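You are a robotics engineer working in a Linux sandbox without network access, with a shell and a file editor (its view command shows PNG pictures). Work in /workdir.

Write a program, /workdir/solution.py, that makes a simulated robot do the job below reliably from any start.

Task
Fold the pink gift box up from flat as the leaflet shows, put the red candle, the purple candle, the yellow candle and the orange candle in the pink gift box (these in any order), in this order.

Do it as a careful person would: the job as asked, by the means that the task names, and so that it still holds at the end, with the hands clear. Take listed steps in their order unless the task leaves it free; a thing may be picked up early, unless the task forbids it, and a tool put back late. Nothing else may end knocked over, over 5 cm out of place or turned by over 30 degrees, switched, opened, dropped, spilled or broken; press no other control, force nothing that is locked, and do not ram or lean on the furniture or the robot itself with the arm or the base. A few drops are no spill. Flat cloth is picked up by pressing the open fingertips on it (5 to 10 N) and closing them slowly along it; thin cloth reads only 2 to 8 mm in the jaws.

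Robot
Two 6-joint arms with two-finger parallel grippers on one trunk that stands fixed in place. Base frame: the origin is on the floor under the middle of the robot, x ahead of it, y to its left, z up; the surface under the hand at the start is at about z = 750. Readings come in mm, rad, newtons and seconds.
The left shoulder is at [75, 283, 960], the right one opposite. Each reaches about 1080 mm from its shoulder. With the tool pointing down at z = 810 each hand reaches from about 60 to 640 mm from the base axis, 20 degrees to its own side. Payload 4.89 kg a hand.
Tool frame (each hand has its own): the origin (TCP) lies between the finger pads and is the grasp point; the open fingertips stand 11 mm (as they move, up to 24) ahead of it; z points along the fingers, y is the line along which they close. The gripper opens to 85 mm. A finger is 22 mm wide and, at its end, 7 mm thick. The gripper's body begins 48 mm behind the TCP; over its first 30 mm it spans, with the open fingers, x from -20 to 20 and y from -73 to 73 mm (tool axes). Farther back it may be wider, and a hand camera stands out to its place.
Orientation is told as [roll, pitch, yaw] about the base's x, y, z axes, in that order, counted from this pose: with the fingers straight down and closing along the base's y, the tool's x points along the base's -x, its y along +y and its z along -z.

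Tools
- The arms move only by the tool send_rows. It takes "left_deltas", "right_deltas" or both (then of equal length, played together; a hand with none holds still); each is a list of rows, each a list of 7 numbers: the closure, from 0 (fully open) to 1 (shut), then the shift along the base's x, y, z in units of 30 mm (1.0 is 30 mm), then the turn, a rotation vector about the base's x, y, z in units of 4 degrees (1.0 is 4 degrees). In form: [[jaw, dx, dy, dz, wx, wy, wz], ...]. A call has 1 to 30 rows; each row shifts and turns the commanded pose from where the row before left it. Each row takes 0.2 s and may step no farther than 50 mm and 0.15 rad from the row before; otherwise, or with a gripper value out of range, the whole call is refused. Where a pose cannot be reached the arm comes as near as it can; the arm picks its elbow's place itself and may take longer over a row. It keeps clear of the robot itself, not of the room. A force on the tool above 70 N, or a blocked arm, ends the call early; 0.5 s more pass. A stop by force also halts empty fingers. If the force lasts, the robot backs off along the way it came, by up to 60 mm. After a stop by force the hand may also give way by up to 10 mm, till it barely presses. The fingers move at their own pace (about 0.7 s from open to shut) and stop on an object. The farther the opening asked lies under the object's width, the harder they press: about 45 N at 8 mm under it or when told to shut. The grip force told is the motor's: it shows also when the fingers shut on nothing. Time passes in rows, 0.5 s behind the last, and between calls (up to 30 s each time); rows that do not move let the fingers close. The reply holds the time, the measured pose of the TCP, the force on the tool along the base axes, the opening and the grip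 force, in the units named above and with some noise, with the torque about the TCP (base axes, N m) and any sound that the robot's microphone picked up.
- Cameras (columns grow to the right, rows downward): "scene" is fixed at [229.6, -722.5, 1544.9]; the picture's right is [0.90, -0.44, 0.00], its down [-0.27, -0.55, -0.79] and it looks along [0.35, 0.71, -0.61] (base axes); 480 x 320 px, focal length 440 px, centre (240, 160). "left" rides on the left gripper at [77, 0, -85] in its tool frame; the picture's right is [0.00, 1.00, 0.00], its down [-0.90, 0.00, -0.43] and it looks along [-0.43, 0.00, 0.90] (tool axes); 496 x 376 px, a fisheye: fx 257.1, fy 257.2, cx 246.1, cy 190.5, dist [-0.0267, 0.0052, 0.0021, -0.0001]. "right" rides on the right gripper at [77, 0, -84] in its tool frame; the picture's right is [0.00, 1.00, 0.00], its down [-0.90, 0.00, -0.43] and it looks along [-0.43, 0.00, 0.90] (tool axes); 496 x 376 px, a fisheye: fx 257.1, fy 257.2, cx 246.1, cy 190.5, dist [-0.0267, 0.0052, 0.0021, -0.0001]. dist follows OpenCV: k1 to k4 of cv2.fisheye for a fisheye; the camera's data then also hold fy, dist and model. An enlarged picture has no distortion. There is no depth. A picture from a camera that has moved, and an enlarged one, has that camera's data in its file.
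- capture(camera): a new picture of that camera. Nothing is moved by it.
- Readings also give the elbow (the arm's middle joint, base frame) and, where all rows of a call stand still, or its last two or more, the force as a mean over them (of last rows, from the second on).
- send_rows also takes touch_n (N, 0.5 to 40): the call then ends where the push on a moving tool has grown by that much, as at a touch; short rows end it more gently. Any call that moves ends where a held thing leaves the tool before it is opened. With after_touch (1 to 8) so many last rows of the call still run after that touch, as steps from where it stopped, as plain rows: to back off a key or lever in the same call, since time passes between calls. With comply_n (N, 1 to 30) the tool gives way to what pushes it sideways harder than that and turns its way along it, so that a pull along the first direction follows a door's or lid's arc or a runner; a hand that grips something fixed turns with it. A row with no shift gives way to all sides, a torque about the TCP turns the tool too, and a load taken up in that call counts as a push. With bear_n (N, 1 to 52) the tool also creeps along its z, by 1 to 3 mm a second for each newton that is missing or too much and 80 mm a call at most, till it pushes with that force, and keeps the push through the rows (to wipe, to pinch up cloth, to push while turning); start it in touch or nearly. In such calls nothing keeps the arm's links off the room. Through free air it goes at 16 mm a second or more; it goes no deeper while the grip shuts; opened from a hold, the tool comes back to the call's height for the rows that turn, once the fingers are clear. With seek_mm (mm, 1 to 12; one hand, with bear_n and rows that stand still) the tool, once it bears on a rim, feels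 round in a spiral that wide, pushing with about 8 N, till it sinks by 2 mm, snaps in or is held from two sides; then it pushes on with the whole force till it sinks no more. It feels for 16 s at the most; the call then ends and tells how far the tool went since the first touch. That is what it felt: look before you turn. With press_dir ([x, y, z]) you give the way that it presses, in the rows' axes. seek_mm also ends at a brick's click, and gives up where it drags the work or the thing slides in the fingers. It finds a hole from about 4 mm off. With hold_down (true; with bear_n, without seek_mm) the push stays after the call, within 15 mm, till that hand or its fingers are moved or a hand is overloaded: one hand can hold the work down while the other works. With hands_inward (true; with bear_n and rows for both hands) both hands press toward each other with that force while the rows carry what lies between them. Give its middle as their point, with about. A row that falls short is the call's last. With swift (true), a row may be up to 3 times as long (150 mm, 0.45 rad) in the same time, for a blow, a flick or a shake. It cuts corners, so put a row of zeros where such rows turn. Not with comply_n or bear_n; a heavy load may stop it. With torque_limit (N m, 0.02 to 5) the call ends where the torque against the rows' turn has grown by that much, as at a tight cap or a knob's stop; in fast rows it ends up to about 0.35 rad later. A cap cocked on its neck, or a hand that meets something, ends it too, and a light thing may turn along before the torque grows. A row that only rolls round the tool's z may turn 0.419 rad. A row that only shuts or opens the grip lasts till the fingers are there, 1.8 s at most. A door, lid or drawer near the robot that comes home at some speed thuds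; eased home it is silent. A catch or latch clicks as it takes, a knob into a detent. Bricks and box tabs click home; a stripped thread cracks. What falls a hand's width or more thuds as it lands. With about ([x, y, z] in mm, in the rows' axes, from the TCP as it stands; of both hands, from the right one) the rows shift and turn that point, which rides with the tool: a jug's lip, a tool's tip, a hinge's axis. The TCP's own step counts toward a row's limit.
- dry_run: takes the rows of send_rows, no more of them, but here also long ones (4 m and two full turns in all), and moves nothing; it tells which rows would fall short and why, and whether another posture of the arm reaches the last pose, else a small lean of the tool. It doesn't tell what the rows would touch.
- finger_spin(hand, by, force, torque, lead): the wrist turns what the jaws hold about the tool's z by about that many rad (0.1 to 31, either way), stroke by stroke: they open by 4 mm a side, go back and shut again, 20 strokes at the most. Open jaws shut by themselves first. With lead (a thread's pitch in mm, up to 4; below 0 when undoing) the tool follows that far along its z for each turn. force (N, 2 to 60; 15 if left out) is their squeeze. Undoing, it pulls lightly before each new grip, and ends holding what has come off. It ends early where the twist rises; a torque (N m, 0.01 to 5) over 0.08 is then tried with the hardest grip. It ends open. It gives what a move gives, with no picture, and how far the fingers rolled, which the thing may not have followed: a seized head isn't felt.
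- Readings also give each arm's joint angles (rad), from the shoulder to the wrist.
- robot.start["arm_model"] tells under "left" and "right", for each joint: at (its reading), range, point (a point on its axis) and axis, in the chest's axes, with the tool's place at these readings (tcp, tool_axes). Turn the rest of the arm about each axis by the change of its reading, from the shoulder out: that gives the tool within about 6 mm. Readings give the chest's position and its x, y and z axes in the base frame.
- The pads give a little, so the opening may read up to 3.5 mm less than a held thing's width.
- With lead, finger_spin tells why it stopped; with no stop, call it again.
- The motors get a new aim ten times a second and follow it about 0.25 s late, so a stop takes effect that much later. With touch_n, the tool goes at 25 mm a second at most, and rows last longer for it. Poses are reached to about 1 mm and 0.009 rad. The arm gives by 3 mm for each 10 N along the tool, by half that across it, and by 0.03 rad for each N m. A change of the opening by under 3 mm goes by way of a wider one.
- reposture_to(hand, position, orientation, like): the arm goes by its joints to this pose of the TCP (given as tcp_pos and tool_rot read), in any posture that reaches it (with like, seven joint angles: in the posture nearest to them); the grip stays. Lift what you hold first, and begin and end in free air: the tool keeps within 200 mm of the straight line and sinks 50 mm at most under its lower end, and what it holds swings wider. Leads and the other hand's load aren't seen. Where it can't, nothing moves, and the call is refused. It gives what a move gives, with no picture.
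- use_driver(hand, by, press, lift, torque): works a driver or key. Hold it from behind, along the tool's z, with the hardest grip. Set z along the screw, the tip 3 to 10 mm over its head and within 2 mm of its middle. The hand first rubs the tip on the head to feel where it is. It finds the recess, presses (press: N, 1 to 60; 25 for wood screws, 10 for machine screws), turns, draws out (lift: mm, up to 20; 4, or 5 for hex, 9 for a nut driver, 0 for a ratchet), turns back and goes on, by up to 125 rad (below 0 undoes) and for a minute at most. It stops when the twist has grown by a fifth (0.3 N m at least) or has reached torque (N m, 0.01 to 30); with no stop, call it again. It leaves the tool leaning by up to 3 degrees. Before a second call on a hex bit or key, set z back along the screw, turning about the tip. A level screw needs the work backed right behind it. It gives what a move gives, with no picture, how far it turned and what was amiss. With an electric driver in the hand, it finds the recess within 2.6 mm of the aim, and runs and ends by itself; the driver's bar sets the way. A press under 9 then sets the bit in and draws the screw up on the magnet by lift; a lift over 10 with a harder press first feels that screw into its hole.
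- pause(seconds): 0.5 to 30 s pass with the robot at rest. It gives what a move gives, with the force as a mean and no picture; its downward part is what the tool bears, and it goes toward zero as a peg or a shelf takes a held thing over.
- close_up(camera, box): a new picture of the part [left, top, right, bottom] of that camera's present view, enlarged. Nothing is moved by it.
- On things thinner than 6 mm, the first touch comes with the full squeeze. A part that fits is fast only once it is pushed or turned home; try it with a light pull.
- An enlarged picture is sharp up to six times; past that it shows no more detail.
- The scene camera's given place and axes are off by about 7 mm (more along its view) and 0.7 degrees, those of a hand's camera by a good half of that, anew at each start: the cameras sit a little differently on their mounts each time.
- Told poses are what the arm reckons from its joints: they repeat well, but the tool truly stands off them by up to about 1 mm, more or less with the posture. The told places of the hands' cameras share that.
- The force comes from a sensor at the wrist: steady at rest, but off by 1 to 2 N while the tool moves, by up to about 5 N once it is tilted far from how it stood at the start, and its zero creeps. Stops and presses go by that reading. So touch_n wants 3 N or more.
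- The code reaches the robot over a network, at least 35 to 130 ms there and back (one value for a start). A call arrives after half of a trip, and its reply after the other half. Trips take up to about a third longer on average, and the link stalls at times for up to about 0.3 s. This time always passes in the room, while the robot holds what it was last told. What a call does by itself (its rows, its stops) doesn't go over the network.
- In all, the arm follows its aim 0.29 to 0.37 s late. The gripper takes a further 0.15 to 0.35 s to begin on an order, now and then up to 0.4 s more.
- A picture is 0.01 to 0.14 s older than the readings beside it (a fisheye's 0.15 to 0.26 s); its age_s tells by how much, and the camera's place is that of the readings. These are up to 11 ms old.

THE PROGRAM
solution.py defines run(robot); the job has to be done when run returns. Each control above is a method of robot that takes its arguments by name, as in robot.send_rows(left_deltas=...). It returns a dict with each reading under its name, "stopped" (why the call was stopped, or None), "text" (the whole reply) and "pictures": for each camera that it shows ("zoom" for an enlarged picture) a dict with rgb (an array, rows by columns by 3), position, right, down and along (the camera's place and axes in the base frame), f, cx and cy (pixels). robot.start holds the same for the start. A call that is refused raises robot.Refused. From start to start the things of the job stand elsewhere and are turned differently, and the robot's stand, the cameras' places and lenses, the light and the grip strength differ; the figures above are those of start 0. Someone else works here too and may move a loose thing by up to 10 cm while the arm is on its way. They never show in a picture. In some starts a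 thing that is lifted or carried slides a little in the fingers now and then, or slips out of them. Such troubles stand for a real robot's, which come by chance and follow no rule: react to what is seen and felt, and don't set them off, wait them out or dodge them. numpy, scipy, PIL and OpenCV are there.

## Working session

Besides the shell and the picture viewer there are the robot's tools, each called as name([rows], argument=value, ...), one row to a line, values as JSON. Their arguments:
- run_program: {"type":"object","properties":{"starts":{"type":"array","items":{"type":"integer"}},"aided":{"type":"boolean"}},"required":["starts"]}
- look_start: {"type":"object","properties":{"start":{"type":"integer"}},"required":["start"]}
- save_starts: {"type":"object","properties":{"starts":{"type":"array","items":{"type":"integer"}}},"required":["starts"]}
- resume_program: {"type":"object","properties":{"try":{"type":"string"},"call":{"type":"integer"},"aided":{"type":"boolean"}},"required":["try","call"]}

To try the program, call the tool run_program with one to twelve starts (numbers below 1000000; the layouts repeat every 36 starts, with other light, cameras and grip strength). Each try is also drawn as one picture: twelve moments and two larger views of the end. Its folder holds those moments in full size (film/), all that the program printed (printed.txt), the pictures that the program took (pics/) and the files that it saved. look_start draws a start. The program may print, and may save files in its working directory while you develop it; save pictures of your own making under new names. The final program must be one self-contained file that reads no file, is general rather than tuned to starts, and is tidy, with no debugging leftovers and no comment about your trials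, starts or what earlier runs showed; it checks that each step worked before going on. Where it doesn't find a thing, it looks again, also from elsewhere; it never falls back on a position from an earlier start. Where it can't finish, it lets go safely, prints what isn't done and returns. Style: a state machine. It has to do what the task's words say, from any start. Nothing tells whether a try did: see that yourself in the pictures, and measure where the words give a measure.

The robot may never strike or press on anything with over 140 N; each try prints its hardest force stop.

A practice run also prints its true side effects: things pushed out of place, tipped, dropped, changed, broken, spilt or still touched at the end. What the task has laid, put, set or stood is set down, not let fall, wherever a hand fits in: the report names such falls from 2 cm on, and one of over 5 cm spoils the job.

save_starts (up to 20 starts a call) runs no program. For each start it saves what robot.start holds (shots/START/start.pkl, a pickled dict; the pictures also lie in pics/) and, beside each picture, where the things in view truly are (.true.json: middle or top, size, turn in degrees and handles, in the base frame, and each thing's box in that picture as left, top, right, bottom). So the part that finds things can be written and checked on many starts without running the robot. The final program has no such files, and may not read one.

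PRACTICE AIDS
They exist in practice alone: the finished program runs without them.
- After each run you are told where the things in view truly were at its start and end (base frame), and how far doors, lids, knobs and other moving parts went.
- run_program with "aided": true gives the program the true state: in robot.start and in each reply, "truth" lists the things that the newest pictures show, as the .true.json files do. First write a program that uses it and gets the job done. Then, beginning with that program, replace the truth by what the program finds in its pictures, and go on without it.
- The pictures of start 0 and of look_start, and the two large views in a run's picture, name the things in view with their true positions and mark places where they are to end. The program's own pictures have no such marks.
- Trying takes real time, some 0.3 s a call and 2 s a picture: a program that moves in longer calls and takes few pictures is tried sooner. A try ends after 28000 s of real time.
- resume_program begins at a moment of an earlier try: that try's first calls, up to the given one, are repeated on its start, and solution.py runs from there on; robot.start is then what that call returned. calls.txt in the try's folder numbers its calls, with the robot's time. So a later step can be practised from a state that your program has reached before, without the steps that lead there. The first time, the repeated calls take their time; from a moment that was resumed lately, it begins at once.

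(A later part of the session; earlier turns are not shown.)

```bash
cd /workdir; cat src/e_paths.py src/f_plan.py
```

```text
# ------------------------------------------------------------------ the worker's strokes

HALF_FINGER, FINGER_DEPTH = 11.0, 13.0
HOVER = 80.0
STIFFNESS = 3.1


def beside(hinge, x, z, camera):
    """Shut fingers whose narrow side is at (x, z) from a crease, facing it."""
    return fingertips(hinge.at(x + HALF_FINGER, 0, z), camera)


def wall_upright(hinge, camera):
    """From under a long wall's raised edge, push the wall upright."""
    poses = [beside(hinge, 56, 1.5, camera)]
    for angle in (*range(14, 30, 4), *range(32, 60, 6), *range(62, 91, 7)):
        edge = WALL - np.interp(angle, (30, 60), (3.5, 0))
        below = np.interp(angle, (45, 90), (12, 18)) - CARD / 2
        poses.append(beside(hinge, edge * cos(angle) + CARD / 2 * sin(angle),
                            edge * sin(angle) - below, camera))
    return poses


def wall_over(hinge, camera, angles, off=CARD / 2):
    """Follow a long wall's outside while it bends in past upright."""
    return [beside(hinge, 40 * cos(a) + off * sin(a),
                   CARD / 2 + 40 * sin(a) - off * cos(a) - np.interp(a, (90, 130), (3, 0.5)), camera)
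            for a in angles]


def ear_sweep(box, end, side, camera, angles):
    """Follow an ear's outside as it swings in; at 0 it is in line with its wall."""
    poses = []
    for a in angles:
        off = CARD / 2 + HALF_FINGER * abs(cos(a)) + FINGER_DEPTH * abs(sin(a))
        u, v = EAR_U + 42 * cos(a) + off * sin(a), HALF_V - 42 * sin(a) + off * cos(a)
        poses.append(fingertips(box.frame.at(end * u, side * v, np.interp(a, (5, 50), (7, 30))), camera))
    return poses


def wall_nudge(box, end, side, camera):
    """Set a long wall upright again after its ear has pulled it outward."""
    hinge = box.wall_hinge(side, 60 * end)
    return [beside(hinge, x, z, camera) for x, z in ((19, HOVER), (19, 35), (-5, 35))]


def flap_upright(hinge, camera):
    """From under the flap's raised edge, curl it and then swing it up."""
    curl = [(56.4 + 53 * cos(a), 53 * sin(a) - 12) for a in range(16, 57, 5)]
    rise = [(98.4 * cos(a), 98.4 * sin(a) - 14) for a in range(32, 65, 4)]
    return [beside(hinge, x, z, camera) for x, z in [(116, 3)] + curl + rise]


def astride(hinge, x, z, opening, camera):
    """Fingers across a crease, with the inner finger's pad at (x, z) from it."""
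    return fingertips(hinge.at(x + opening / 2, 0, z), camera, opening)


def flap_regrip(hinge, camera, twist):
    """Keep the flap up while the hand turns by a quarter and opens."""
    turning = [fingertips(hinge.at(43 + HALF_FINGER * cos(a) + FINGER_DEPTH * sin(a), 0, 74.5),
                          camera + twist * a / 90) for a in range(6, 91, 6)]
    return turning + [astride(hinge, 56, 74.5, w, camera + twist) for w in range(4, 41, 4)]


def flap_over(hinge, camera):
    """Roll the inner wall over the ears and down with the inner finger."""
    way = ((40, 78, 40), (24, 82, 40), (8, 83, 40), (-8, 80, 40), (-20, 72, 40), (-26, 62, 40),
           (-27, 54, 40), (-27, 44, 36), (-27, 36, 32), (-28, 24, 34), (-28, 14, 33), (-27, 6, 31))
    return [astride(hinge, *step, camera) for step in way]


def wall_grip(box, side, camera, opening=0.0):
    """Fingers on both sides of a long wall; `camera` counts from the box's u."""
    return fingertips(box.frame.at(0, side * (HALF_V + 1), 32), box.frame.yaw + camera, opening)


def pin_pose(point, camera, lean):
    """Shut fingers that lean and touch the card at a point."""
    return fingertips(point + (CARD + HALF_FINGER * sin(lean)) * Z, camera, lean=lean)


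def candle_grip(foot, camera, lean, opening):
    """The pads about the middle of a candle whose foot is at this point."""
    return Pose(foot + 24 * Z - 9.5 * along_fingers(camera, lean), camera, lean, opening)


# ------------------------------------------------------------------ planning

AMPLE = 22.0
UNREACHABLE = -60.0

Stance = namedtuple("Stance", "clearance part pin choices shapes")
Plan = namedtuple("Plan", "way grip stance after")
Transfer = namedtuple("Transfer", "score arm grip goal")


class Room:
    """What stands round the work, and how much room it leaves an arm."""

    def __init__(self, desk, leaflet):
        self.desk, self.leaflet = desk, leaflet
        self.candles = {}

    def area(self):
        """A grid on the part of the desk where the box and the candles can be."""
        return self.desk.out(grid(np.arange(-120, 560, 4), np.arange(-DESK_WIDTH - 100, 40, 4)))

    def furniture_gap(self, points):
        """The distance of points from the wall, the leaflet and the things beside the desk."""
        local = self.desk.into(points)
        sheet = self.leaflet.into(points) @ rotation(LEAFLET_LEAN * Y)
        half = LEAFLET_WIDTH / 2 + 10
        return np.min([-local[..., 1],
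                       cuboid_gap(sheet, (0, -half, -200), (300, half, LEAFLET_LENGTH)),
                       cuboid_gap(local, (-20, -1500, -99), (900, -DESK_WIDTH - 110, 110)),
                       cuboid_gap(local, (450, -1500, -99), (900, -560, 60))], 0)

    def clearance(self, shape, box=None, folding=None, candles=()):
        """For each pose the least gap; fingers may come nearer to card and candles."""
        gaps = [self.furniture_gap(shape.centres) + 4]
        if box is not None:
            gaps.append(box.gap(box.standing(folding), shape.centres) + 12)
        gaps += [candle_gap(shape.centres, foot) + 12 for foot in candles]
        table = (shape.centres[..., 2] - TABLE - shape.radii)[:, 2 * len(Arm.FINGER):].min(1)
        gap = np.minimum((np.min(gaps, 0) - shape.radii).min(1), table)
        return np.where(shape.reachable, np.minimum(gap, AMPLE), UNREACHABLE)


def candle_gap(points, foot):
    aside = norm((points - foot)[..., :2]) - CANDLE_R
    above = points[..., 2] - foot[..., 2] - CANDLE_H
    return np.hypot(np.maximum(aside, 0), np.maximum(above, 0)) + np.minimum(np.maximum(aside, above), 0)


def into_places(places, points):
    """Points in each of many frames that are given as rows (x, y, yaw)."""
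    c, s = cos(places[..., 2:]), sin(places[..., 2:])
    dx, dy = points[:, 0] - places[..., :1], points[:, 1] - places[..., 1:2]
    return np.stack([c * dx + s * dy, c * dy - s * dx, 0 * dx], -1)


def out_of_places(places, points):
    c, s = cos(places[..., 2:]), sin(places[..., 2:])
    x = places[..., :1] + c * points[:, 0] - s * points[:, 1]
    y = places[..., 1:2] + s * points[:, 0] + c * points[:, 1]
    return np.stack([x, y, TABLE + 0 * x], -1)


def sweep_gap(box, way, points):
    """How near the card comes to each point while the box passes these places."""
    local = into_places(way, points)
    return np.min([cuboid_gap(local, (*low[:2], -99), (*high[:2], 99))
                   for low, high in box.footprint()], 0).min(-2)


def place_of(frame):
    return np.array([*frame.origin[:2], frame.yaw])


class Planner:
    """Chooses where the box lies and how the hands stand, for the most clearance."""

    def __init__(self, room, worker, holder):
        self.room, self.worker, self.holder = room, worker, holder

    # -------------------------------------------------------------- the two hands on the box

    def pins(self, box, spots, cameras, folding=None):
        """The holder's poses that fit, with their shape and clearance."""
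        pins = [pin_pose(box.frame.at(*spot), camera, lean)
                for spot, camera, lean in product(spots, cameras, (20, 27, 35))
                if self.room.desk.into(box.frame.at(*spot))[0] > 40]
        if not pins:
            return []
        gap = np.minimum(self.room.clearance(self.holder.shape(pins), box, folding),
                         self.room.clearance(self.holder.shape([p.at_height(HOVER) for p in pins])))
        return [(pin, g - 0.02 * pin.lean) for pin, g in zip(pins, gap) if g > 4]

    def option_gaps(self, pin_shape, options):
        """The clearance of each of the worker's options (lists of poses) for each pin."""
        table = np.full((len(pin_shape.centres), len(options)), UNREACHABLE)
        for i, poses in enumerate(options):
            shape = self.worker.shape(poses)
            own = self.room.clearance(shape).min()
            if own > 0 and self.room.desk.into(poses[0].tip)[0] > -250:
                table[:, i] = np.minimum(shape_gap(pin_shape, shape).min(1), own)
        return table

    def on_table(self, point):
        return self.room.desk.into(point)[0] > 12

    def wall_stance(self, box, side):
        home = self.holder.home(box.frame.origin)
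        spots = [(u, side * v) for u in (-60, -30, 0, 30, 60) for v in (-8, 6)]
        pins = self.pins(box, spots, home + np.array([0, 15, -15, 35, -35, 60, -60]), side)
        if not pins:
            return None
        pin_shape = self.holder.shape([pin for pin, _ in pins])
        pin_u = box.frame.into([pin.tip for pin, _ in pins])[:, :1]
        us = np.array([-60, -45, -30, -15, 0, 15, 30, 45, 60])
        hinges = [box.wall_hinge(side, u) for u in us]
        stances = []
        for camera in (hinges[0].yaw, hinges[0].yaw + 180):
            lifts = [[beside(h, x, z, camera) for x, z in ((60, 0), (60, HOVER), (32, 33))]
                     for h in hinges]
            bends = [wall_upright(h, camera)[::7] + wall_over(h, camera, (90, 120, 156))
                     + [beside(h, 5, HOVER, camera)] for h in hinges]
            # The first push has to pass near the pin, or the box turns about it.
            lever = abs(us - pin_u)
            lift = self.option_gaps(pin_shape, lifts) - 0.05 * lever - 3 * np.maximum(lever - 32, 0)
            lift[:, [not self.on_table(poses[0].tip) for poses in lifts]] = UNREACHABLE
            bend = self.option_gaps(pin_shape, bends) - 0.02 * abs(us)
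            gaps = np.array([lift.max(1), bend.max(1), [g for _, g in pins]])
            total = gaps.min(0) + 0.05 * (gaps.mean(0) - gaps.min(0))
            best = total.argmax()
            i, j = lift[best].argmax(), bend[best].argmax()
            pin = pins[best][0]
            stances.append(Stance(total[best], ("wall", side), pin, (camera, us[i], us[j]),
                                  (self.holder.shape([pin]), self.worker.shape(lifts[i] + bends[j]))))
        return max(stances, key=lambda s: s.clearance)

    def end_stance(self, box, end):
        hinge = box.end_hinge(end)
        if not self.on_table(hinge.at(FLAP + 10)):
            return None
        spots = [(-end * u, v) for u in (15, 30, 45) for v in (0, -15, 15)]
        pins = self.pins(box, spots, hinge.yaw + 180 + np.array([0, 15, -15, 30, -30, 45, -45]))
        if not pins:
            return None
        across = (hinge.yaw + 90, hinge.yaw - 90)
        parts = [{camera: ear_sweep(box, end, side, camera, (-40, 20, 90, 150))
                  + [p.at_height(HOVER) for p in ear_sweep(box, end, side, camera, (-40, 90))]
                  + wall_nudge(box, end, side, camera)
                  for camera in across} for side in SIGNS]
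        parts.append({(camera, twist): [beside(hinge, FLAP + 7, z, camera) for z in (0, HOVER)]
                      + flap_upright(hinge, camera)[6::6] + flap_regrip(hinge, camera, twist)[:15:3]
                      + flap_over(hinge, camera + twist)[1::3] + flap_over(hinge, camera + twist)[-1:]
                      for camera in (hinge.yaw, hinge.yaw + 180) for twist in (90, -90)})
        pin_shape = self.holder.shape([pin for pin, _ in pins])
        tables = [self.option_gaps(pin_shape, list(part.values())) for part in parts]
        gaps = np.array([table.max(1) for table in tables] + [[g for _, g in pins]])
        total = gaps.min(0) + 0.05 * (gaps.mean(0) - gaps.min(0))
        best = total.argmax()
        choices = [list(part)[table[best].argmax()] for part, table in zip(parts, tables)]
        poses = [pose for part, choice in zip(parts, choices) for pose in part[choice]]
        pin = pins[best][0]
        return Stance(total[best], ("end", end), pin, choices,
                      (self.holder.shape([pin]), self.worker.shape(poses)))

    def stance(self, box):
        """The best way to make the next fold with the box where it is."""
        if len(box.raised) < 2:
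            stances = [self.wall_stance(box, side) for side in SIGNS if side not in box.raised]
        else:
            stances = [self.end_stance(box, end) for end in self.open_ends(box)]
        return max(filter(None, stances), key=lambda s: s.clearance, default=None)

    @staticmethod
    def open_ends(box):
        """The ends that may be next; one that was begun comes first."""
        ends = [end for end in SIGNS if end not in box.closed]
        return [end for end in ends if any(e == end for e, _ in box.tucked)] or ends

    # -------------------------------------------------------------- moving the box

    def promising(self, box, places):
        """A quick test of places: the hands reach, and the edge to lift is free."""
        centres = out_of_places(places, np.zeros((1, 3)))[:, 0]
        if len(box.raised) < 2:
            edges = [(0, side * (HALF_V + WALL + 18), 0) for side in SIGNS if side not in box.raised]
        else:
            edges = [(end * (HALF_U + FLAP + 18), 0, 0) for end in self.open_ends(box)]
        edges = out_of_places(places, np.array(edges))
        away = (self.holder.distance(edges) - self.holder.distance(centres)[:, None]) \
            / norm(edges - centres[:, None])
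        free = ((self.room.furniture_gap(edges) > 25) & (self.worker.distance(edges) < 890)
                & (self.room.desk.into(edges)[..., 0] > 12) & (away > (0.6 if len(box.raised) > 1 else -2)))
        return free.any(1) & (self.holder.distance(centres) < 1075)

    def ways(self, box):
        """Ways to move the box, as rows of places, and what each costs."""
        desk, here = self.room.desk, place_of(box.frame)
        centres = desk.out(grid(np.arange(95, 300, 20), np.arange(-520, -210, 25))).reshape(-1, 3)
        turns = np.arange(-210, 211, 10) if box.raised else [0]
        changes = np.array([(*(c[:2] - here[:2]), turn) for c in centres for turn in turns])
        changes = changes[self.promising(box, here + changes)]
        steady = np.linspace(0, 1, 17)
        early, late = np.minimum(2 * steady, 1), np.maximum(2 * steady - 1, 0)
        timings = ((steady, steady), (early, late), (late, early)) if box.raised else ((steady, steady),)
        ways = np.concatenate([here + changes[:, None] * np.column_stack([shift, shift, turn])
                               for shift, turn in timings])
        changes = ways[:, -1] - here
        cost = 60 + (0.4 if box.raised else 1.2) * norm(changes[:, :2]) + 0.3 * abs(changes[:, 2])
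        corners = out_of_places(ways, box.corners())
        gap = np.minimum(-self.room.leaflet.into(corners)[..., 0], -desk.into(corners)[..., 1]).min(2)
        cost += 8 * np.maximum(30 - gap[:, 4:].min(1), 0)
        cost += 2 * np.maximum(125 - desk.into(out_of_places(ways[:, -1], np.zeros((1, 3))))[:, 0, 0], 0)
        candles = np.array(list(self.room.candles.values())).reshape(-1, 3)
        cost += 70 * (sweep_gap(box, ways, candles) < CANDLE_R + 10).sum(1)
        usable = gap.min(1) > np.minimum(gap[:, 0] - 1, 12)
        order = np.argsort(cost[usable])
        return ways[usable][order], cost[usable][order]

    def drag_grip(self, box, way):
        """The best wall and camera side for moving the box along a way."""
        options = []
        for side, camera in product(box.raised, (0, 180)):
            poses = [wall_grip(box.placed(Frame(p, p[2])), side, camera, 40) for p in way]
            poses += [poses[0].at_height(HOVER), poses[-1].at_height(HOVER)]
            options.append((self.room.clearance(self.worker.shape(poses)).min(), (side, camera)))
        return max(options, default=(AMPLE, None))

    def next_fold(self, box, restless=True):
        """Where to put the box for its next fold, how to get it there and how to stand."""
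        def shortfall(clearance):
            return 14 * (AMPLE - 3 - min(clearance, AMPLE - 3)) + (1e4 if clearance < 4 else 0)

        stance = self.stance(box)
        best, least = (place_of(box.frame)[None], None, stance), shortfall(stance.clearance if stance else 0)
        tried = {}
        for way, cost in zip(*self.ways(box)) if least > (60 if restless else 1e4) else ():
            if cost >= least or len(tried) > 120:
                break
            clearance, grip = self.drag_grip(box, way)
            if cost + shortfall(clearance) >= least:
                continue
            key = tuple(np.round(way[-1] % (1e5, 1e5, 360)))
            if key not in tried:
                tried[key] = self.stance(box.placed(Frame(way[-1], way[-1, 2])))
            stance = tried[key]
            if stance and cost + shortfall(min(clearance, stance.clearance)) < least:
                best, least = (way, grip, stance), cost + shortfall(min(clearance, stance.clearance))
        if least >= 1e4:
            return None
        way, _, stance = best
        after = box.placed(Frame(way[-1], way[-1, 2]))
        kind, sign = stance.part
        if kind == "wall":
            after = after.with_more(raised=sign)
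        else:
            after = after.with_more(closed=sign).with_more(tucked=(sign, 1)).with_more(tucked=(sign, -1))
        return Plan(*best, after)

    def all_folds(self, box):
        """The box and its plan before each fold that is left, as far as one is found."""
        steps = []
        while len(box.closed) < 2:
            plan = self.next_fold(box)
            if plan is None:
                break
            steps.append((box, plan))
            box = plan.after
        return steps

    @staticmethod
    def room_for_candles(box, plan, feet):
        """How far candles at these places keep from the card and the hands during a plan."""
        gaps = [sweep_gap(box, plan.way, feet) - CANDLE_R]
        for shape in plan.stance.shapes:
            low = shape.centres[..., 2] - shape.radii < TABLE + CANDLE_H + 20
            radii = np.broadcast_to(shape.radii, low.shape)[low]
            gaps.append((candle_gap(shape.centres[low], feet[:, None]) - radii).min(1) - 4)
        return np.min(gaps, 0)

    # -------------------------------------------------------------- candles

    def grip_scores(self, arm, poses, box, candles, other):
        """The clearance of each pose, both down at the table and over it."""
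        gaps = []
        for shape in (arm.shape(poses), arm.shape([p.shifted(35 * Z) for p in poses]),
                      arm.shape([p.shifted(HOVER * Z) for p in poses])):
            gaps += [self.room.clearance(shape, box, candles=candles), shape_gap(shape, other)[:, 0] - 15]
        return np.min(gaps, 0)

    def transfer(self, colour, box, goals, merits, resting):
        """The best hand, grip and goal for carrying a candle to one of several places."""
        foot = self.room.candles[colour]
        others = [f for name, f in self.room.candles.items() if name != colour]
        options = []
        if not len(goals):
            return None
        for arm, other in ((self.worker, self.holder), (self.holder, self.worker)):
            rest = other.shape([resting[other.name]])
            for lean in (0, 15, -15, 30, -30, 42, -42, 50, -50):
                cost = 0.12 * abs(lean) + (arm is self.holder)
                if options and AMPLE + max(merits) - cost < max(o.score for o in options):
                    break
                turns = np.arange(-165, 166, 15)
                grips = [candle_grip(foot, arm.home(foot) + t, lean, 72) for t in turns]
                taking = self.grip_scores(arm, grips, box, others, rest) - 0.008 * abs(turns)
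                if taking.max() < 9:
                    continue
                sets = [candle_grip(g, arm.home(g) + t, lean, 58) for g in goals for t in turns]
                setting = self.grip_scores(arm, sets, box, others, rest) - 0.004 * np.tile(abs(turns), len(goals))
                scores = np.minimum(setting, taking.max()) + np.repeat(merits, len(turns)) - cost
                scores[setting < 9] = -np.inf
                if scores.max() > -np.inf:
                    options.append(Transfer(scores.max(), arm, grips[taking.argmax()], sets[scores.argmax()]))
        return max(options, key=lambda o: o.score, default=None)

    def parking(self, colour, box, steps):
        """Free places on the desk for a candle, and how good each is."""
        desk, foot = self.room.desk, self.room.candles[colour]
        spots = desk.out(grid(np.arange(45, 440, 22), np.arange(45 - DESK_WIDTH, -50, 22))).reshape(-1, 3)
        free = [self.room.furniture_gap(spots) - 25, sweep_gap(box, place_of(box.frame)[None], spots) - 30]
        free += [norm(spots - f) - 70 for name, f in self.room.candles.items() if name != colour]
        free += [self.room_for_candles(*step, spots) for step in steps[:1]]
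        free = np.min(free, 0)
        later = np.min([free] + [self.room_for_candles(*step, spots) for step in steps[1:]], 0)
        merits = (0.5 * np.clip(later, 0, 35) - 0.012 * norm(spots - foot)
                  - 0.12 * np.maximum(self.worker.distance(spots) - 860, 0))
        order = [i for i in np.argsort(-merits) if free[i] > 14]
        chosen = []
        for i in order:
            if len(chosen) < 24 and all(norm(spots[i] - spots[j]) > 40 for j in chosen):
                chosen.append(i)
        return spots[chosen], merits[chosen]

    def seats(self, colour, box):
        """Free places in the box for a candle, and how good each is."""
        corners = np.array([(u, v, CARD) for u, v in product((-39, 39), (-29, 29))])
        spots = box.frame.out(np.vstack([corners + (du, dv, 0) for du in (0, -8, 8) for dv in (0, -5, 5)]))
        merits = -0.3 * norm(box.frame.into(spots) - np.tile(corners, (9, 1)))
        free = np.min([norm((spots - f)[:, :2]) for name, f in self.room.candles.items() if name != colour]
                      + [np.full(len(spots), 99.0)], 0) - 2 * CANDLE_R
        merits += np.minimum(free, 9) + 0.002 * self.worker.distance(spots)
        return spots[free > 3], merits[free > 3]

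    # -------------------------------------------------------------- getting about

    def resting_pose(self, arm):
        """A pose near the arm's base that leaves the desk to the other arm."""
        poses = [Pose(arm.base + radius * heading(angle) + 60 * Z, angle + 180, 0, 0)
                 for radius in (330, 380, 430) for angle in arm.inward * np.arange(-40, 50, 10)]
        shape = arm.shape(poses)
        room = (self.room.furniture_gap(shape.centres) - shape.radii).min(1)
        away = norm((shape.centres[:, :26] - self.room.desk.at(170, -DESK_WIDTH / 2))[..., :2]).min(1)
        return poses[np.argmax(np.minimum(away, 520) + 10 * np.minimum(room, 40) + 1e3 * shape.reachable)]

    def kept_low(self, arm, poses, box, colour, other):
        """A carrying route, lowered wherever nothing stands under it."""
        others = [f for name, f in self.room.candles.items() if name != colour]
        low = [pose.shifted(-52 * Z) for pose in poses]
        shape, points = arm.shape(low), np.array([pose.tip for pose in low])
        gaps = [self.room.clearance(shape, box, candles=others), shape_gap(shape, other)[:, 0],
                box.gap(box.standing(), points) - 2 * CANDLE_R]
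        gaps += [norm((points - foot)[:, :2]) - 3 * CANDLE_R for foot in others]
        free = np.pad(np.min(gaps, 0) > AMPLE - 3, 1, mode="edge")
        free = free[:-2] & free[1:-1] & free[2:]
        return [down if fits else up for down, up, fits in zip(low, poses, free)]

    def free_gaps(self, arm, poses, other):
        shape = arm.shape(poses)
        return np.minimum(self.room.clearance(shape), shape_gap(shape, other).min(1))

    def view(self, arm, point, cameras, height, other):
        """A pose from which the hand's camera looks down on a point."""
        offsets = [0 * X] + [r * heading(a) for r in (50, 100, 160) for a in range(0, 360, 45)]
        options = [(fingertips(point + offset + height * Z - 15 * heading(camera), camera),
                    0.04 * norm(offset) + 0.5 * i)
                   for i, camera in enumerate(cameras) for offset in offsets]
        gaps = self.free_gaps(arm, [pose for pose, _ in options], other)
        return options[np.argmax(gaps - [cost for _, cost in options])][0]

    def route(self, arm, start, goal, other):
        """Poses from one free pose to another that keep clear of the room and the other arm."""
        needed = min(self.free_gaps(arm, [start, goal], other).min() - 2, AMPLE - 4)
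        turn = wrap(goal.camera - start.camera)
        offsets = [0 * X] + [r * heading(a) for r in (90, 200) for a in range(0, 360, 45)]
        vias = [start.tcp + share * (goal.tcp - start.tcp) + offset + rise * Z
                for share, offset, rise in product((0.5, 0, 1), offsets, (0, 110))]
        options = [(norm(via - start.tcp) + norm(goal.tcp - via) + 2 * abs(turn) + 60 * abs(share - 0.5),
                    via, turn, share)
                   for via, turn, share in product(vias, (turn, turn - 360 * np.sign(turn)), (0.5, 0, 1))]
        best, most = None, min(needed, 2.0)
        for _, via, turn, share in sorted(options, key=lambda o: o[0]):
            middle = Pose(via, start.camera + share * turn, start.lean + share * (goal.lean - start.lean),
                          goal.opening)
            poses = swing(start, middle) + swing(middle, goal._replace(camera=start.camera + turn))
            clearance = self.free_gaps(arm, poses, other).min()
            if clearance >= needed:
                return poses
            if clearance > most:
                best, most = poses, clearance
        if best is None:
            raise Setback("no free way for the %s arm" % arm.name)
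        return best
```

```bash
cd /workdir; cat src/g_hands.py; sed -n 1,260p src/h_job.py
```

```text
# ------------------------------------------------------------------ motion

class Hands:
    """Moves the hands by rows and keeps track of the aim that each was last given."""

    def __init__(self, robot):
        self.robot, self.reply = robot, robot.start
        self.aim, self.axes, self.zero = {}, {}, {}
        self.gripping = dict.fromkeys(HANDS, False)
        self.clicks = 0
        for hand in HANDS:
            self.adopt(hand, self.width(hand))

    def width(self, hand):
        return float(np.clip(self.reply[hand + "_gripper_width"], 0, 85))

    def position(self, hand):
        return np.array(self.reply[hand + "_tcp_pos"], float)

    def force(self, hand):
        """The force on a hand, counted from when it last rested free."""
        reading = self.reply.get(hand + "_mean force", self.reply[hand + "_ft_force"])
        return np.array(reading, float) - self.zero.get(hand, 0.0)

    def adopt(self, hand, opening):
        """Take the measured pose as the aim."""
        turned = Rotation.from_euler("xyz", self.reply[hand + "_tool_rot"]).as_matrix()
        axes = self.axes[hand] = turned @ np.diag([-1.0, 1.0, -1.0])
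        self.aim[hand] = Pose(self.position(hand), bearing(axes[:, 0]),
                              -np.degrees(np.arcsin(axes[2, 0])), opening)

    def settle(self, hand):
        """At rest in free air: note where the hand really is and what its sensor reads."""
        self.adopt(hand, self.aim[hand].opening)
        self.zero[hand] = self.force(hand) + self.zero.get(hand, 0.0)

    def take(self, reply):
        self.clicks += str(reply.get("heard") or "").count("click")
        if "left_tcp_pos" in reply:
            self.reply = reply
        return reply

    def move(self, hand, poses, step=40.0, rest=0, **options):
        """Go through the poses; gives why the robot stopped on the way, or None."""
        rows, tcp, axes = [], self.aim[hand].tcp, self.axes[hand]
        for pose in poses:
            shift, turn = pose.tcp - tcp, turn_between(axes, pose.axes)
            count = int(max(norm(shift) / step, norm(turn) / 8.2) - 1e-6) + 1
            closure = 1.0 if self.gripping[hand] else 1 - pose.opening / 85
            rows += [[closure, *(shift / count / 30), *(turn / count / 4)]] * count
            tcp, axes = pose.tcp, pose.axes
        rows = np.array(rows + [[rows[-1][0], 0, 0, 0, 0, 0, 0]] * rest)
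        self.aim[hand], self.axes[hand] = poses[-1], axes
        for part in np.array_split(rows, (len(rows) + 29) // 30):
            reply = self.take(self.robot.send_rows(**{hand + "_deltas": part.tolist()}, **options))
            if reply["stopped"]:
                for each in HANDS:
                    self.adopt(each, self.aim[each].opening)
                return reply["stopped"]
        if norm(self.position(hand) - tcp) > 25:
            self.adopt(hand, self.aim[hand].opening)
            return "fell short"
        return None

    def go(self, hand, poses, **how):
        """A move that has to get to its end."""
        stop = self.move(hand, poses, **how)
        if stop:
            raise Setback("%s hand: %s" % (hand, stop))

    def shift(self, hand, shift, **how):
        self.go(hand, [self.aim[hand].shifted(shift)], **how)

    def load(self, hand, wanted, tolerance, steps=5):
        """Move the aim until the force on the hand is the wanted one; tells if it is."""
        for _ in range(steps):
            missing = wanted - self.force(hand)
            if norm(missing) < tolerance:
                return True
            self.shift(hand, -missing / STIFFNESS, step=2, rest=3)
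        return norm(wanted - self.force(hand)) < 2 * tolerance

    def grip(self, hand, opening):
        """Shut the fingers on something that is about this wide; gives the width read."""
        self.gripping[hand] = True
        self.move(hand, [self.aim[hand].opened(opening)], rest=2)
        return self.width(hand)

    def release(self, hand, opening):
        self.gripping[hand] = False
        self.move(hand, [self.aim[hand].opened(opening)], rest=2)

    def wait(self, seconds):
        self.take(self.robot.pause(seconds=seconds))

    def picture(self, camera):
        return self.take(self.robot.capture(camera=camera))["pictures"][camera]


# ------------------------------------------------------------------ the job

PIN_FORCE, BRACE = 38.0, 9.0
CREASE_TIME = 6.0
VIEW_HEIGHT = 230.0
MAX_SETBACKS, MAX_STATES = 14, 260


class Job:
    """A state machine: each state is a method that gives the next state, or None at the end."""

    def __init__(self, robot):
        self.robot = robot
        self.hands = Hands(robot)
        self.pictures = [Picture(p) for p in robot.start["pictures"].values()]
        edges = MatEdges(self.pictures)
        desk = edges.desk()
        self.room = Room(desk, edges.leaflet(desk))
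        middle = desk.at(200, -DESK_WIDTH / 2)
        self.worker, self.holder = sorted((Arm(hand, robot.start) for hand in HANDS),
                                          key=lambda arm: arm.distance(middle))
        self.planner = Planner(self.room, self.worker, self.holder)
        self.resting = {arm.name: self.planner.resting_pose(arm) for arm in (self.worker, self.holder)}
        self.mounts = {}
        self.box = Box(Frame(middle, desk.yaw + 90), frozenset(), frozenset(), frozenset())
        self.angles = {}
        self.steps = []
        self.pinning = self.pressing = self.in_hand = None
        self.packed = set()
        self.shifts = self.setbacks = 0

    def run(self):
        state = self.survey
        for _ in range(MAX_STATES):
            try:
                state = state()
            except (Setback, self.robot.Refused) as trouble:
                print("setback in %s: %s" % (state.__name__, trouble))
                self.setbacks += 1
                state = self.recover
            if state is None or self.setbacks > MAX_SETBACKS:
                break
        self.finish()

    # -------------------------------------------------------------- getting about and looking

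    def other_shape(self, arm):
        other = self.holder if arm is self.worker else self.worker
        return other.shape([self.hands.aim[other.name]])

    def travel(self, arm, goal, rest=0):
        """Lift a hand clear of the work and take it to a pose in free air."""
        start = self.hands.aim[arm.name].at_height(HOVER)
        poses = [start] + self.planner.route(arm, start, goal, self.other_shape(arm))
        self.hands.go(arm.name, poses, rest=rest)

    def withdraw(self, arm):
        if arm is self.holder:
            self.pinning = None
        if norm(self.hands.aim[arm.name].tcp - self.resting[arm.name].tcp) > 20:
            self.travel(arm, self.resting[arm.name])

    def snap(self, camera):
        """A new picture; the candles that it shows are noted."""
        picture = Picture(self.hands.picture(camera), self.mounts.get(camera, np.zeros(6)))
        self.note_candles(picture.classify(self.room.desk))
        return picture

    def note_candles(self, picture):
        area = self.room.area()
        for colour in CANDLES:
            known = self.room.candles.get(colour)
            found = find_candle(picture, colour, area)
            if found is None:
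                if known is not None and picture.shows_empty(known):
                    del self.room.candles[colour]
                continue
            foot, share = found
            slant = norm((foot - picture.position)[:2]) / (picture.position[2] - TABLE)
            if known is None or norm(foot - known) > 22 or (share > 0.6 and slant < 1.0):
                self.room.candles[colour] = foot

    def view(self, arm, point, cameras, height=VIEW_HEIGHT):
        """Take a hand over a point, with the camera on the first of these sides that suits."""
        other = self.other_shape(arm)
        if self.pinning:
            other = self.holder.shape([self.pinning.at_height(h) for h in (0, 40, HOVER, 1.5 * HOVER)])
        self.travel(arm, self.planner.view(arm, point, cameras, height, other), rest=2)

    def box_cameras(self):
        """Camera bearings for a look at the box, the handiest first."""
        now = self.hands.aim[self.worker.name].camera
        home = self.worker.home(self.box.frame.origin)
        return sorted(self.box.frame.yaw + np.arange(0, 360, 45),
                      key=lambda c: abs(wrap(c - now)) + 0.5 * abs(wrap(c - home))
                      + 110 * abs(cos(c - self.box.frame.yaw)))

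    def locate(self, pictures, box, calibrate=False):
        """The box as these pictures show it, and its walls' angles; None if they don't."""
        area = self.room.area()
        area[self.room.leaflet.into(area)[..., 0] > -5] = self.room.desk.at(-900)
        yaws = box.frame.yaw + (np.arange(-30, 31, 15) if box.raised else np.arange(-90, 90, 15))
        frame = search_box(pictures, box, area, yaws)
        if frame is None:
            return None
        frame, angles, mount, agreeing = fit_box(pictures, box.placed(frame), calibrate)
        if agreeing < 30 * len(pictures) ** 0.5:
            return None
        if calibrate:
            self.mounts[self.worker.name] = mount
        return box.placed(frame), angles

    def look_at_box(self, *guesses, go_there=True):
        """Find the box, in whichever of these states it is; looks from elsewhere if need be."""
        cameras = self.box_cameras()
        for attempt in range(4):
            if go_there or attempt:
                self.view(self.worker, self.box.frame.origin, np.roll(cameras, -2 * attempt),
                          VIEW_HEIGHT + 30 * attempt)
            pictures = [self.snap(self.worker.name)]
            found = list(filter(None, (self.locate(pictures, guess) for guess in guesses)))
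            if found:
                self.box, self.angles = max(found, key=lambda f: card_score(pictures, f[0]))
                if norm(self.box.frame.origin - guesses[0].frame.origin) < 40 or attempt:
                    return
        raise Setback("the box is not to be seen")

    # -------------------------------------------------------------- states: finding and planning

    def survey(self):
        """Find the leaflet, the blank and the candles, and learn how the worker's camera sits."""
        self.withdraw(self.holder)
        desk, pictures = self.room.desk, []
        middle = desk.at(190, -DESK_WIDTH / 2)
        sides = sorted((desk.yaw + 90, desk.yaw - 90),
                       key=lambda c: abs(wrap(c - self.hands.aim[self.worker.name].camera)))
        for camera, height in ((sides[0], 270), (desk.yaw + 180, 170), (sides[1], 270)):
            self.view(self.worker, middle + 50 * heading(camera) * (height > 200), [camera], height)
            pictures.append(Picture(self.hands.picture(self.worker.name)).classify(desk))
        self.room.leaflet = MatEdges(self.pictures + pictures).leaflet(desk)
        found = self.locate(pictures, self.box, calibrate=True)
        if found is None:
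            raise Setback("the blank is not to be seen")
        self.box, self.angles = found
        for picture in pictures:
            self.note_candles(picture)
        return self.decide

    def look(self):
        self.withdraw(self.holder)
        self.look_at_box(self.box)
        return self.decide

    def search(self):
        """Look round the desk for candles whose place is not known."""
        desk = self.room.desk
        self.snap("scene")
        for u, v in ((150, -160), (150, -600), (330, -160), (330, -600), (200, -370)):
            if len(self.room.candles) < len(CANDLES):
                point = desk.at(u, v)
                arm, other = sorted((self.worker, self.holder), key=lambda a: a.distance(point))
                self.withdraw(other)
                self.view(arm, point, arm.home(point) + np.array([0, 90, -90]), 260)
                self.snap(arm.name)
        lost = [colour for colour in CANDLES if colour not in self.room.candles]
        if lost:
            raise Setback("cannot find the %s candle" % lost[0])
        return self.decide

    def in_the_way(self, box, plan):
        return [colour for colour, foot in self.room.candles.items()
                if self.planner.room_for_candles(box, plan, foot[None])[0] < 6]

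    def decide(self):
        """Plan the folds that are left and choose what comes first."""
        if len(self.room.candles) < len(CANDLES) and self.setbacks < MAX_SETBACKS // 2:
            return self.search
        if len(self.box.closed) == 2:
            return self.pack
        plan = self.planner.next_fold(self.box, restless=self.shifts < 3)
        if plan is None:
            raise Setback("no place from which to fold")
        self.steps = [(self.box, plan)]
        if self.in_the_way(self.box, plan):
            return self.clear
        if len(plan.way) > 1:
            self.shifts += 1
            return self.drag if self.box.raised else self.slide
        return self.pin

    def clear(self):
        """Stand a candle that is in the way of the next fold aside."""
        box, plan = self.steps[0]
        steps = self.steps + self.planner.all_folds(plan.after)
        colour = self.in_the_way(box, plan)[0]
        self.carry(colour, lambda: self.planner.parking(colour, box, steps))
        return self.look

    # -------------------------------------------------------------- states: moving the box

    def slide(self):
        """Press on the flat blank and draw it along; it follows by a little over a half."""
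        hand, way = self.worker.name, self.steps[0][1].way
        shift = np.append(way[-1, :2] - way[0, :2], 0)
        stroke = shift * min(1 / 0.6, 190 / norm(shift))
        point = self.box.frame.origin - 0.2 * stroke
        pose = pin_pose(point, self.worker.home(point), 0)
        self.press(self.worker, pose, 15)
        self.hands.shift(hand, stroke, step=10)
        self.hands.shift(hand, 30 * Z)
        self.box = self.box.placed(Frame(way[-1], way[-1, 2]))
        return self.look

    def drag(self):
        """Take the box by a raised wall and slide it round on the table."""
        hand, plan = self.worker.name, self.steps[0][1]
        side, camera = plan.grip
        grip = wall_grip(self.box, side, camera, 40)
        self.travel(self.worker, grip.at_height(HOVER))
        self.hands.go(hand, [grip], step=12, touch_n=8)
        self.hands.go(hand, [wall_grip(self.box, side, camera, 0)], rest=3)
        if self.hands.grip(hand, 0) < 0.8:
            raise Setback("the wall is not between the fingers")
        boxes = [self.box.placed(Frame(place, place[2])) for place in plan.way]
        stop = self.hands.move(hand, [wall_grip(box, side, camera) for box in boxes], step=20)
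        held = self.hands.aim[hand]
        self.box = min(boxes, key=lambda box: abs(wrap(box.frame.yaw + camera - held.camera))
                       + norm(wall_grip(box, side, camera).tcp - held.tcp))
        self.hands.release(hand, 30)
        self.hands.shift(hand, 50 * Z, step=20)
        if stop:
            raise Setback("the box did not get to its place: " + stop)
        return self.look

    # -------------------------------------------------------------- states: folding

    def press(self, arm, pose, force):
        """Set shut fingers on the card and press it on the table."""
        hand = arm.name
        self.travel(arm, pose.at_height(HOVER))
        self.hands.go(hand, [pose.shifted(5 * Z)], step=12, rest=3)
        self.hands.settle(hand)
        self.hands.go(hand, [pose.shifted(-0.7 * force / STIFFNESS * Z)], step=3, rest=3)
        if not self.hands.load(hand, force * Z, 3):
            raise Setback("the %s hand finds no support under the card" % hand)

    def brace(self, sideways=0 * X):
        """Keep the holder's press up, and lean it against the worker's push."""
        self.pressing = sideways + PIN_FORCE * Z
        self.hands.load(self.holder.name, self.pressing, 2.5)

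    def pin(self):
        """Pin the box with the holder and make sure that it still lies as planned."""
        planned, plan = self.steps[0]
        self.pinning = plan.stance.pin
        self.view(self.worker, planned.frame.origin, self.box_cameras())
        self.press(self.holder, self.pinning, PIN_FORCE)
        self.look_at_box(planned, go_there=False)
        if self.box.frame.apart(planned.frame) > 9 or self.in_the_way(planned, plan):
            return self.look
```

```bash
cd /workdir; sed -n 261,500p src/h_job.py; cat dev/trace.py
```

```text
        self.shifts = 0
        kind, end = plan.stance.part
        if kind == "wall":
            return self.fold_wall
        return self.fold_flap if {(end, 1), (end, -1)} <= self.box.tucked else self.fold_ears

    def stroke(self, poses, **how):
        """A folding stroke.  Card that springs off the fingers stops the robot; then it goes on."""
        hand = self.worker.name
        for _ in range(4):
            stop = self.hands.move(hand, poses, **how)
            if stop is None:
                return
            if "left the tool" not in stop:
                break
            self.hands.load(self.holder.name, self.pressing, 3)
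            tcp, width = self.hands.position(hand), self.hands.width(hand)
            nearest = np.argmin([norm(p.tcp - tcp) + 0.3 * abs(p.opening - width) for p in poses])
            poses = poses[min(nearest + 1, len(poses) - 1):]
        raise Setback("a stroke was stopped: " + stop)

    def lift_edge(self, hinge, length, camera, force, radius, angle, hold):
        """Push on a flat panel's edge and take it up by friction, so that it stays ajar."""
        hand, inward = self.worker.name, -hinge.u
        self.travel(self.worker, beside(hinge, length + 7, HOVER, camera))
        self.hands.go(hand, [beside(hinge, length + 7, 6, camera)], step=15, rest=3)
        self.hands.settle(hand)
        self.hands.go(hand, [beside(hinge, length + 7, -1.2, camera)], step=2, rest=3)
        for _ in range(3):
            if self.hands.force(hand)[2] < 2:
                self.hands.shift(hand, -1.1 * Z, rest=3)
        self.hands.shift(hand, 8.5 * inward + Z * (self.hands.force(hand)[2] - 2.5) / STIFFNESS,
                         step=2, rest=3)
        self.hands.load(hand, -force * inward + 2 * Z, 1 + force / 12)
        start = self.hands.aim[hand]

        def arc(a, r=radius):
            return start.shifted((radius - r * cos(a)) * inward + r * sin(a) * Z)

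        self.stroke([arc(a) for a in range(4, angle + 1, 4)], rest=hold)
        self.stroke([arc(36, radius + 28)], step=10)

    def fold_wall(self):
        """Raise a long wall and bend it in far enough to stay upright."""
        stance, hand = self.steps[0][1].stance, self.worker.name
        side, (camera, lift_u, bend_u) = stance.part[1], stance.choices
        lifting, hinge = self.box.wall_hinge(side, lift_u), self.box.wall_hinge(side, bend_u)
        self.brace(-BRACE * hinge.u)
        self.lift_edge(lifting, WALL, camera, 19, WALL - 19 / 2.9, 44, 5)
        upright = wall_upright(hinge, camera)
        self.stroke([beside(hinge, 60, 40, camera), upright[0]], step=15, rest=1)
        self.hands.settle(hand)
        self.stroke(upright)
        self.stroke(wall_over(hinge, camera, range(96, 157, 6)), step=6, rest=2)
        self.hands.wait(CREASE_TIME)
        self.stroke(wall_over(hinge, camera, range(156, 70, -15), off=3.4), step=12)
        before, after = self.box, self.box.with_more(raised=side)
        self.look_at_box(after, before)
        if side not in self.box.raised or self.angles[side] < 72:
            self.box = self.box._replace(raised=before.raised)
            raise Setback("the long wall does not stand")
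        return self.unpin

    def fold_ears(self):
        """Turn both ears of an end in, and set their walls upright again."""
        stance = self.steps[0][1].stance
        end, before = stance.part[1], self.box
        self.brace()
        for side, camera in zip(SIGNS, stance.choices):
            sweep = ear_sweep(before, end, side, camera, range(-40, 151, 10))
            self.travel(self.worker, sweep[0].at_height(HOVER))
            self.stroke(sweep[:1], step=15)
            self.stroke(sweep[1:], rest=1)
            self.hands.wait(CREASE_TIME)
            self.stroke(ear_sweep(before, end, side, camera, (135, 120, 105, 90)))
            over, outside, against = wall_nudge(before, end, side, camera)
            self.travel(self.worker, over)
            self.stroke([outside, against], step=12, rest=3)
            self.stroke([outside], step=20)
        sets = [{(end, side) for side in sides} for sides in (SIGNS, (1,), (-1,), ())]
        others = {ear for ear in before.tucked if ear[0] != end}
        self.look_at_box(*(before._replace(tucked=frozenset(ears | others)) for ears in sets))
        if not sets[0] <= self.box.tucked:
            raise Setback("an ear is not turned in")
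        return self.fold_flap

    def fold_flap(self):
        """Raise the end wall, roll its inner half over the ears and lock its tabs."""
        stance, hand = self.steps[0][1].stance, self.worker.name
        end, (camera, twist) = stance.part[1], stance.choices[2]
        hinge = self.box.end_hinge(end)
        self.brace()
        self.lift_edge(hinge, FLAP, camera, 8, 52, 48, 8)
        upright = flap_upright(hinge, camera)
        self.stroke(upright[:1], step=15, rest=1)
        self.hands.settle(hand)
        self.stroke(upright[1:] + flap_regrip(hinge, camera, twist))
        camera += twist
        self.stroke(flap_over(hinge, camera), step=4, rest=1)
        clicks = self.hands.clicks
        for _ in range(2):
            pinch = [astride(hinge, 2 - width, 5.5, width, camera) for width in (26, 22, 18, 14, 10)]
            self.stroke(pinch + [pinch[-1].opened(0)], rest=3)
            self.stroke([astride(hinge, -13.4, 6, 20, camera)], rest=2)
            self.stroke([astride(hinge, -13.4, 72, 20, camera)], step=20)
            self.stroke([astride(hinge, -5, 66, 0, camera)], rest=3)
            self.stroke([astride(hinge, -5, 48, 0, camera)], step=2, rest=4)
            self.stroke([astride(hinge, -5, HOVER, 0, camera)], step=15)
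            if self.hands.clicks > clicks:
                break
            self.stroke([astride(hinge, -44, HOVER, 60, camera)], rest=2)
            self.stroke([astride(hinge, -44, 30, 60, camera), flap_over(hinge, camera)[-1]], step=6)
        self.look_at_box(self.box.with_more(closed=end), self.box)
        if end not in self.box.closed:
            raise Setback("the end wall is not locked")
        return self.unpin

    def unpin(self):
        self.withdraw(self.holder)
        return self.decide

    # -------------------------------------------------------------- states: the candles

    def take_candle(self, colour, targets):
        """Grip a candle; gives the plan for carrying it."""
        for _ in range(4):
            planned = self.room.candles[colour]
            goals, merits = targets()
            transfer = self.planner.transfer(colour, self.box, goals, merits, self.resting)
            if transfer is None:
                raise Setback("no way to carry the %s candle" % colour)
            arm, hand = transfer.arm, transfer.arm.name
            self.withdraw(self.holder if arm is self.worker else self.worker)
            self.travel(arm, transfer.grip.shifted(HOVER * Z), rest=2)
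            self.hands.settle(hand)
            for height, slack in ((38, 14), (0, 14)):
                found = find_candle(self.snap(hand), colour, self.room.area())
                if found is None:
                    self.room.candles.pop(colour, None)
                    raise Setback("the %s candle is gone" % colour)
                self.room.candles[colour] = found[0]
                if norm(found[0] - planned) > slack:
                    break
                grip = transfer.grip.shifted(found[0] - planned)
                self.hands.go(hand, [grip.at_height(self.hands.aim[hand].tip[2] - TABLE)])
                self.hands.go(hand, [grip.shifted(height * Z)], step=10, rest=2,
                              **({} if height else {"touch_n": 8}))
            else:
                if not 34 < self.hands.grip(hand, 2 * CANDLE_R) < 56:
                    raise Setback("the %s candle is not in the fingers" % colour)
                self.in_hand = (arm, colour, self.hands.aim[hand])
                return transfer
        raise Setback("the %s candle does not stay put" % colour)

    def set_down(self, arm, pose):
        """Lower a held candle till it stands, and let it go."""
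        hand = arm.name
        stop = (self.hands.move(hand, [pose.shifted(7 * Z)], step=5, touch_n=5)
                or self.hands.move(hand, [pose.shifted(-6 * Z)], step=1.5, touch_n=4))
        if self.hands.width(hand) < 30:
            raise Setback("the candle slipped out")
        if stop is None or self.hands.position(hand)[2] - pose.tcp[2] > 20:
            raise Setback("the candle does not stand where it should")
        self.hands.release(hand, self.hands.width(hand) + 10)
        self.in_hand = None
        self.hands.shift(hand, HOVER * Z, step=20)

    def carry(self, colour, targets):
        """Take a candle to the best of the places that `targets` gives."""
        self.packed.discard(colour)
        transfer = self.take_candle(colour, targets)
        arm, goal = transfer.arm, transfer.goal.opened(2 * CANDLE_R)
        start = self.hands.aim[arm.name]
        poses = [start.shifted(70 * Z)]
        poses += self.planner.route(arm, poses[0], goal.shifted(70 * Z), self.other_shape(arm))
        self.hands.go(arm.name, self.planner.kept_low(arm, poses, self.box, colour, self.other_shape(arm)),
                      step=25, rest=1)
        self.set_down(arm, goal)
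        self.room.candles[colour] = Frame(goal.tcp + 9.5 * along_fingers(goal.camera, goal.lean), 0).origin

    def inside(self, colour):
        u, v, _ = abs(self.box.frame.into(self.room.candles[colour]))
        return u < HALF_U - 25 and v < HALF_V - 15

    def pack(self):
        """Put the next candle in the box; one that is too far for that is first brought nearer."""
        self.packed = {colour for colour in self.packed if colour in self.room.candles and self.inside(colour)}
        left = [colour for colour in self.room.candles if colour not in self.packed]
        if not left:
            return None
        colour = min(left, key=lambda c: norm(self.room.candles[c] - self.box.frame.origin))
        if self.planner.transfer(colour, self.box, *self.planner.seats(colour, self.box), self.resting):
            self.carry(colour, lambda: self.planner.seats(colour, self.box))
            self.packed.add(colour)
        else:
            self.carry(colour, lambda: self.planner.parking(colour, self.box, []))
        return self.look

    # -------------------------------------------------------------- states: trouble and the end

    def let_go(self):
        """Put back a candle that is still held, open the fingers and lift both hands."""
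        if self.in_hand:
            (arm, colour, taken), self.in_hand = self.in_hand, None
            if self.hands.width(arm.name) > 30:
                self.travel(arm, taken.shifted(70 * Z))
                self.set_down(arm, taken)
            else:
                self.room.candles.pop(colour, None)
        for hand in HANDS:
            if self.hands.gripping[hand]:
                self.hands.release(hand, min(self.hands.width(hand) + 20, 85))
        for arm in (self.worker, self.holder):
            self.hands.move(arm.name, [self.hands.aim[arm.name].at_height(HOVER + 40)], step=12)

    def recover(self):
        self.let_go()
        return self.look if self.mounts else self.survey

    def finish(self):
        """Take the hands away and tell what isn't done."""
        try:
            self.let_go()
            for arm in (self.holder, self.worker):
                self.withdraw(arm)
        except (Setback, self.robot.Refused) as trouble:
            print("the hands could not be taken back:", trouble)
        undone = ["the box is not folded"] * (len(self.box.closed) < 2)
        undone += ["the %s candle is not in the box" % c for c in CANDLES if c not in self.packed]
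        print("not done: " + "; ".join(undone) if undone else "done")


def run(robot):
    Job(robot).run()


# ---- development tracing
import time as _time, pickle as _pickle
np.set_printoptions(precision=1, suppress=True, linewidth=220)
_T = {}
def _truth(r):
    for t in r.get('truth') or []: _T[t['name'].replace('pink gift box ', '')] = dict(t, clock=r.get('clock'))
def _ang():
    if 'pink gift box' not in _T: return ''
    sh = lambda n: ''.join(w[0] for w in n.split())
    return ' '.join('%s=%g' % (sh(n), round(t['now'])) for n, t in sorted(_T.items()) if 'now' in t and abs(t['now']) > 1.5)
_LOG = open('log.txt', 'w')
def _log(*a): print(*a, file=_LOG, flush=True)
_take = Hands.take
_N = [0]
def take(self, r):
    _N[0] += 1; _truth(r); out = _take(self, r)
    if 'left_tcp_pos' in r and 'pictures' in r and not r['pictures'] or 'left_tcp_pos' in r:
        import sys; f = sys._getframe(1); names = []
        while f and len(names) < 5:
            if f.f_code.co_name not in ('move', 'go', 'wrapped', 'run', 'inner', '<module>'): names.append('%s:%d' % (f.f_code.co_name, f.f_lineno))
            f = f.f_back
        w = _J[0].worker.name if _J else 'left'; h = 'right' if w == 'left' else 'left'
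        loc = _J[0].box.frame.into(self.position(w)) if _J else ''
        _log('   #%d t%.1f %s' % (_N[0], r['clock'], '<'.join(names[:3])), 'W', loc, self.force(w), 'w%.1f' % self.width(w), 'H', self.force(h), _ang(), r.get('heard') or '', ('STOP ' + r['stopped']) if r.get('stopped') else '')
    for l in (r.get('text') or '').split('\n'):
        if 'out of reach' in l or 'short' in l or 'clear' in l: _log('   !!', l[:250])
    return out
Hands.take = take
_J = []
def _wrap(name):
    fn = getattr(Job, name)
    def wrapped(self, *a, **k):
        if not _J: _J.append(self)
        t = _time.time(); _log('STATE', name, '#%d' % _N[0], 't%.0f' % self.hands.reply['clock'])
        _pickle.dump({k: (tuple(v) if k == 'box' else v) for k, v in dict(box=self.box._replace(frame=place_of(self.box.frame)), desk=place_of(self.room.desk), leaflet=place_of(self.room.leaflet), candles=self.room.candles, mounts=self.mounts, packed=self.packed).items()}, open('state_%d.pkl' % _N[0], 'wb'))
        r = fn(self, *a, **k)
        if name == 'decide' and self.steps and r.__name__ not in ('pack', 'search'):
            p = self.steps[0][1]; s = p.stance
            _log('  plan', s.part, 'c%.0f' % s.clearance, 'move', p.way[-1] - p.way[0], p.grip, 'pin', self.box.placed(Frame(p.way[-1], p.way[-1, 2])).frame.into(s.pin.tip), 'cam %.0f lean %d' % (wrap(s.pin.camera - p.way[-1, 2]), s.pin.lean), np.round(s.choices[1:] if s.part[0] == 'wall' else []), 'real %.1f' % (_time.time() - t))
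        return r
    wrapped.__name__ = name
    setattr(Job, name, wrapped)
for _n in 'survey look search decide clear slide drag pin fold_wall fold_ears fold_flap unpin pack recover finish'.split(): _wrap(_n)
_locate = Job.locate
def locate(self, pictures, box, calibrate=False):
    r = _locate(self, pictures, box, calibrate); b = _T.get('pink gift box')
    if r:
        e = ('err %s %.1f' % (r[0].frame.into(b['centre'])[:2], wrap(b['yaw'] - r[0].frame.yaw, 180))) if b else ''
        _log('  locate', sorted(box.raised), sorted(box.tucked), sorted(box.closed), place_of(r[0].frame), 'ang', np.array(list(r[1].values())), 'n', _A[0], 'score %.0f' % card_score(pictures, r[0]), e, self.mounts[self.worker.name].round(2).tolist() if calibrate else '')
    else: _log('  locate failed', _A[0])
    return r
Job.locate = locate
_A = [0]; _fit = fit_box
def fit_box(*a, **k):
    r = _fit(*a, **k); _A[0] = r[3]; return r
_note = Job.note_candles
def note_candles(self, picture):
    _note(self, picture)
    _log('  candles', ' '.join('%s%s%s' % (c[0], self.room.desk.into(f)[:2].round(), ('e%.0f' % norm((f - _T[c + ' candle']['centre'])[:2])) if c + ' candle' in _T else '') for c, f in self.room.candles.items()))
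Job.note_candles = note_candles
_print = print
def print(*a, **k):
    _print(*a, **k)
    if 'file' not in k: _print('PRINT', *a, file=_LOG, flush=True)
def run(robot):
    _truth(robot.start); t = _time.time(); j = Job(robot); _J.append(j)
    _log('worker', j.worker.name, 'desk', place_of(j.room.desk), 'rest', {h: p.tcp for h, p in j.resting.items()})
    j.run(); print('t', j.hands.reply['clock'], 'real %.0f' % (_time.time() - t))
```

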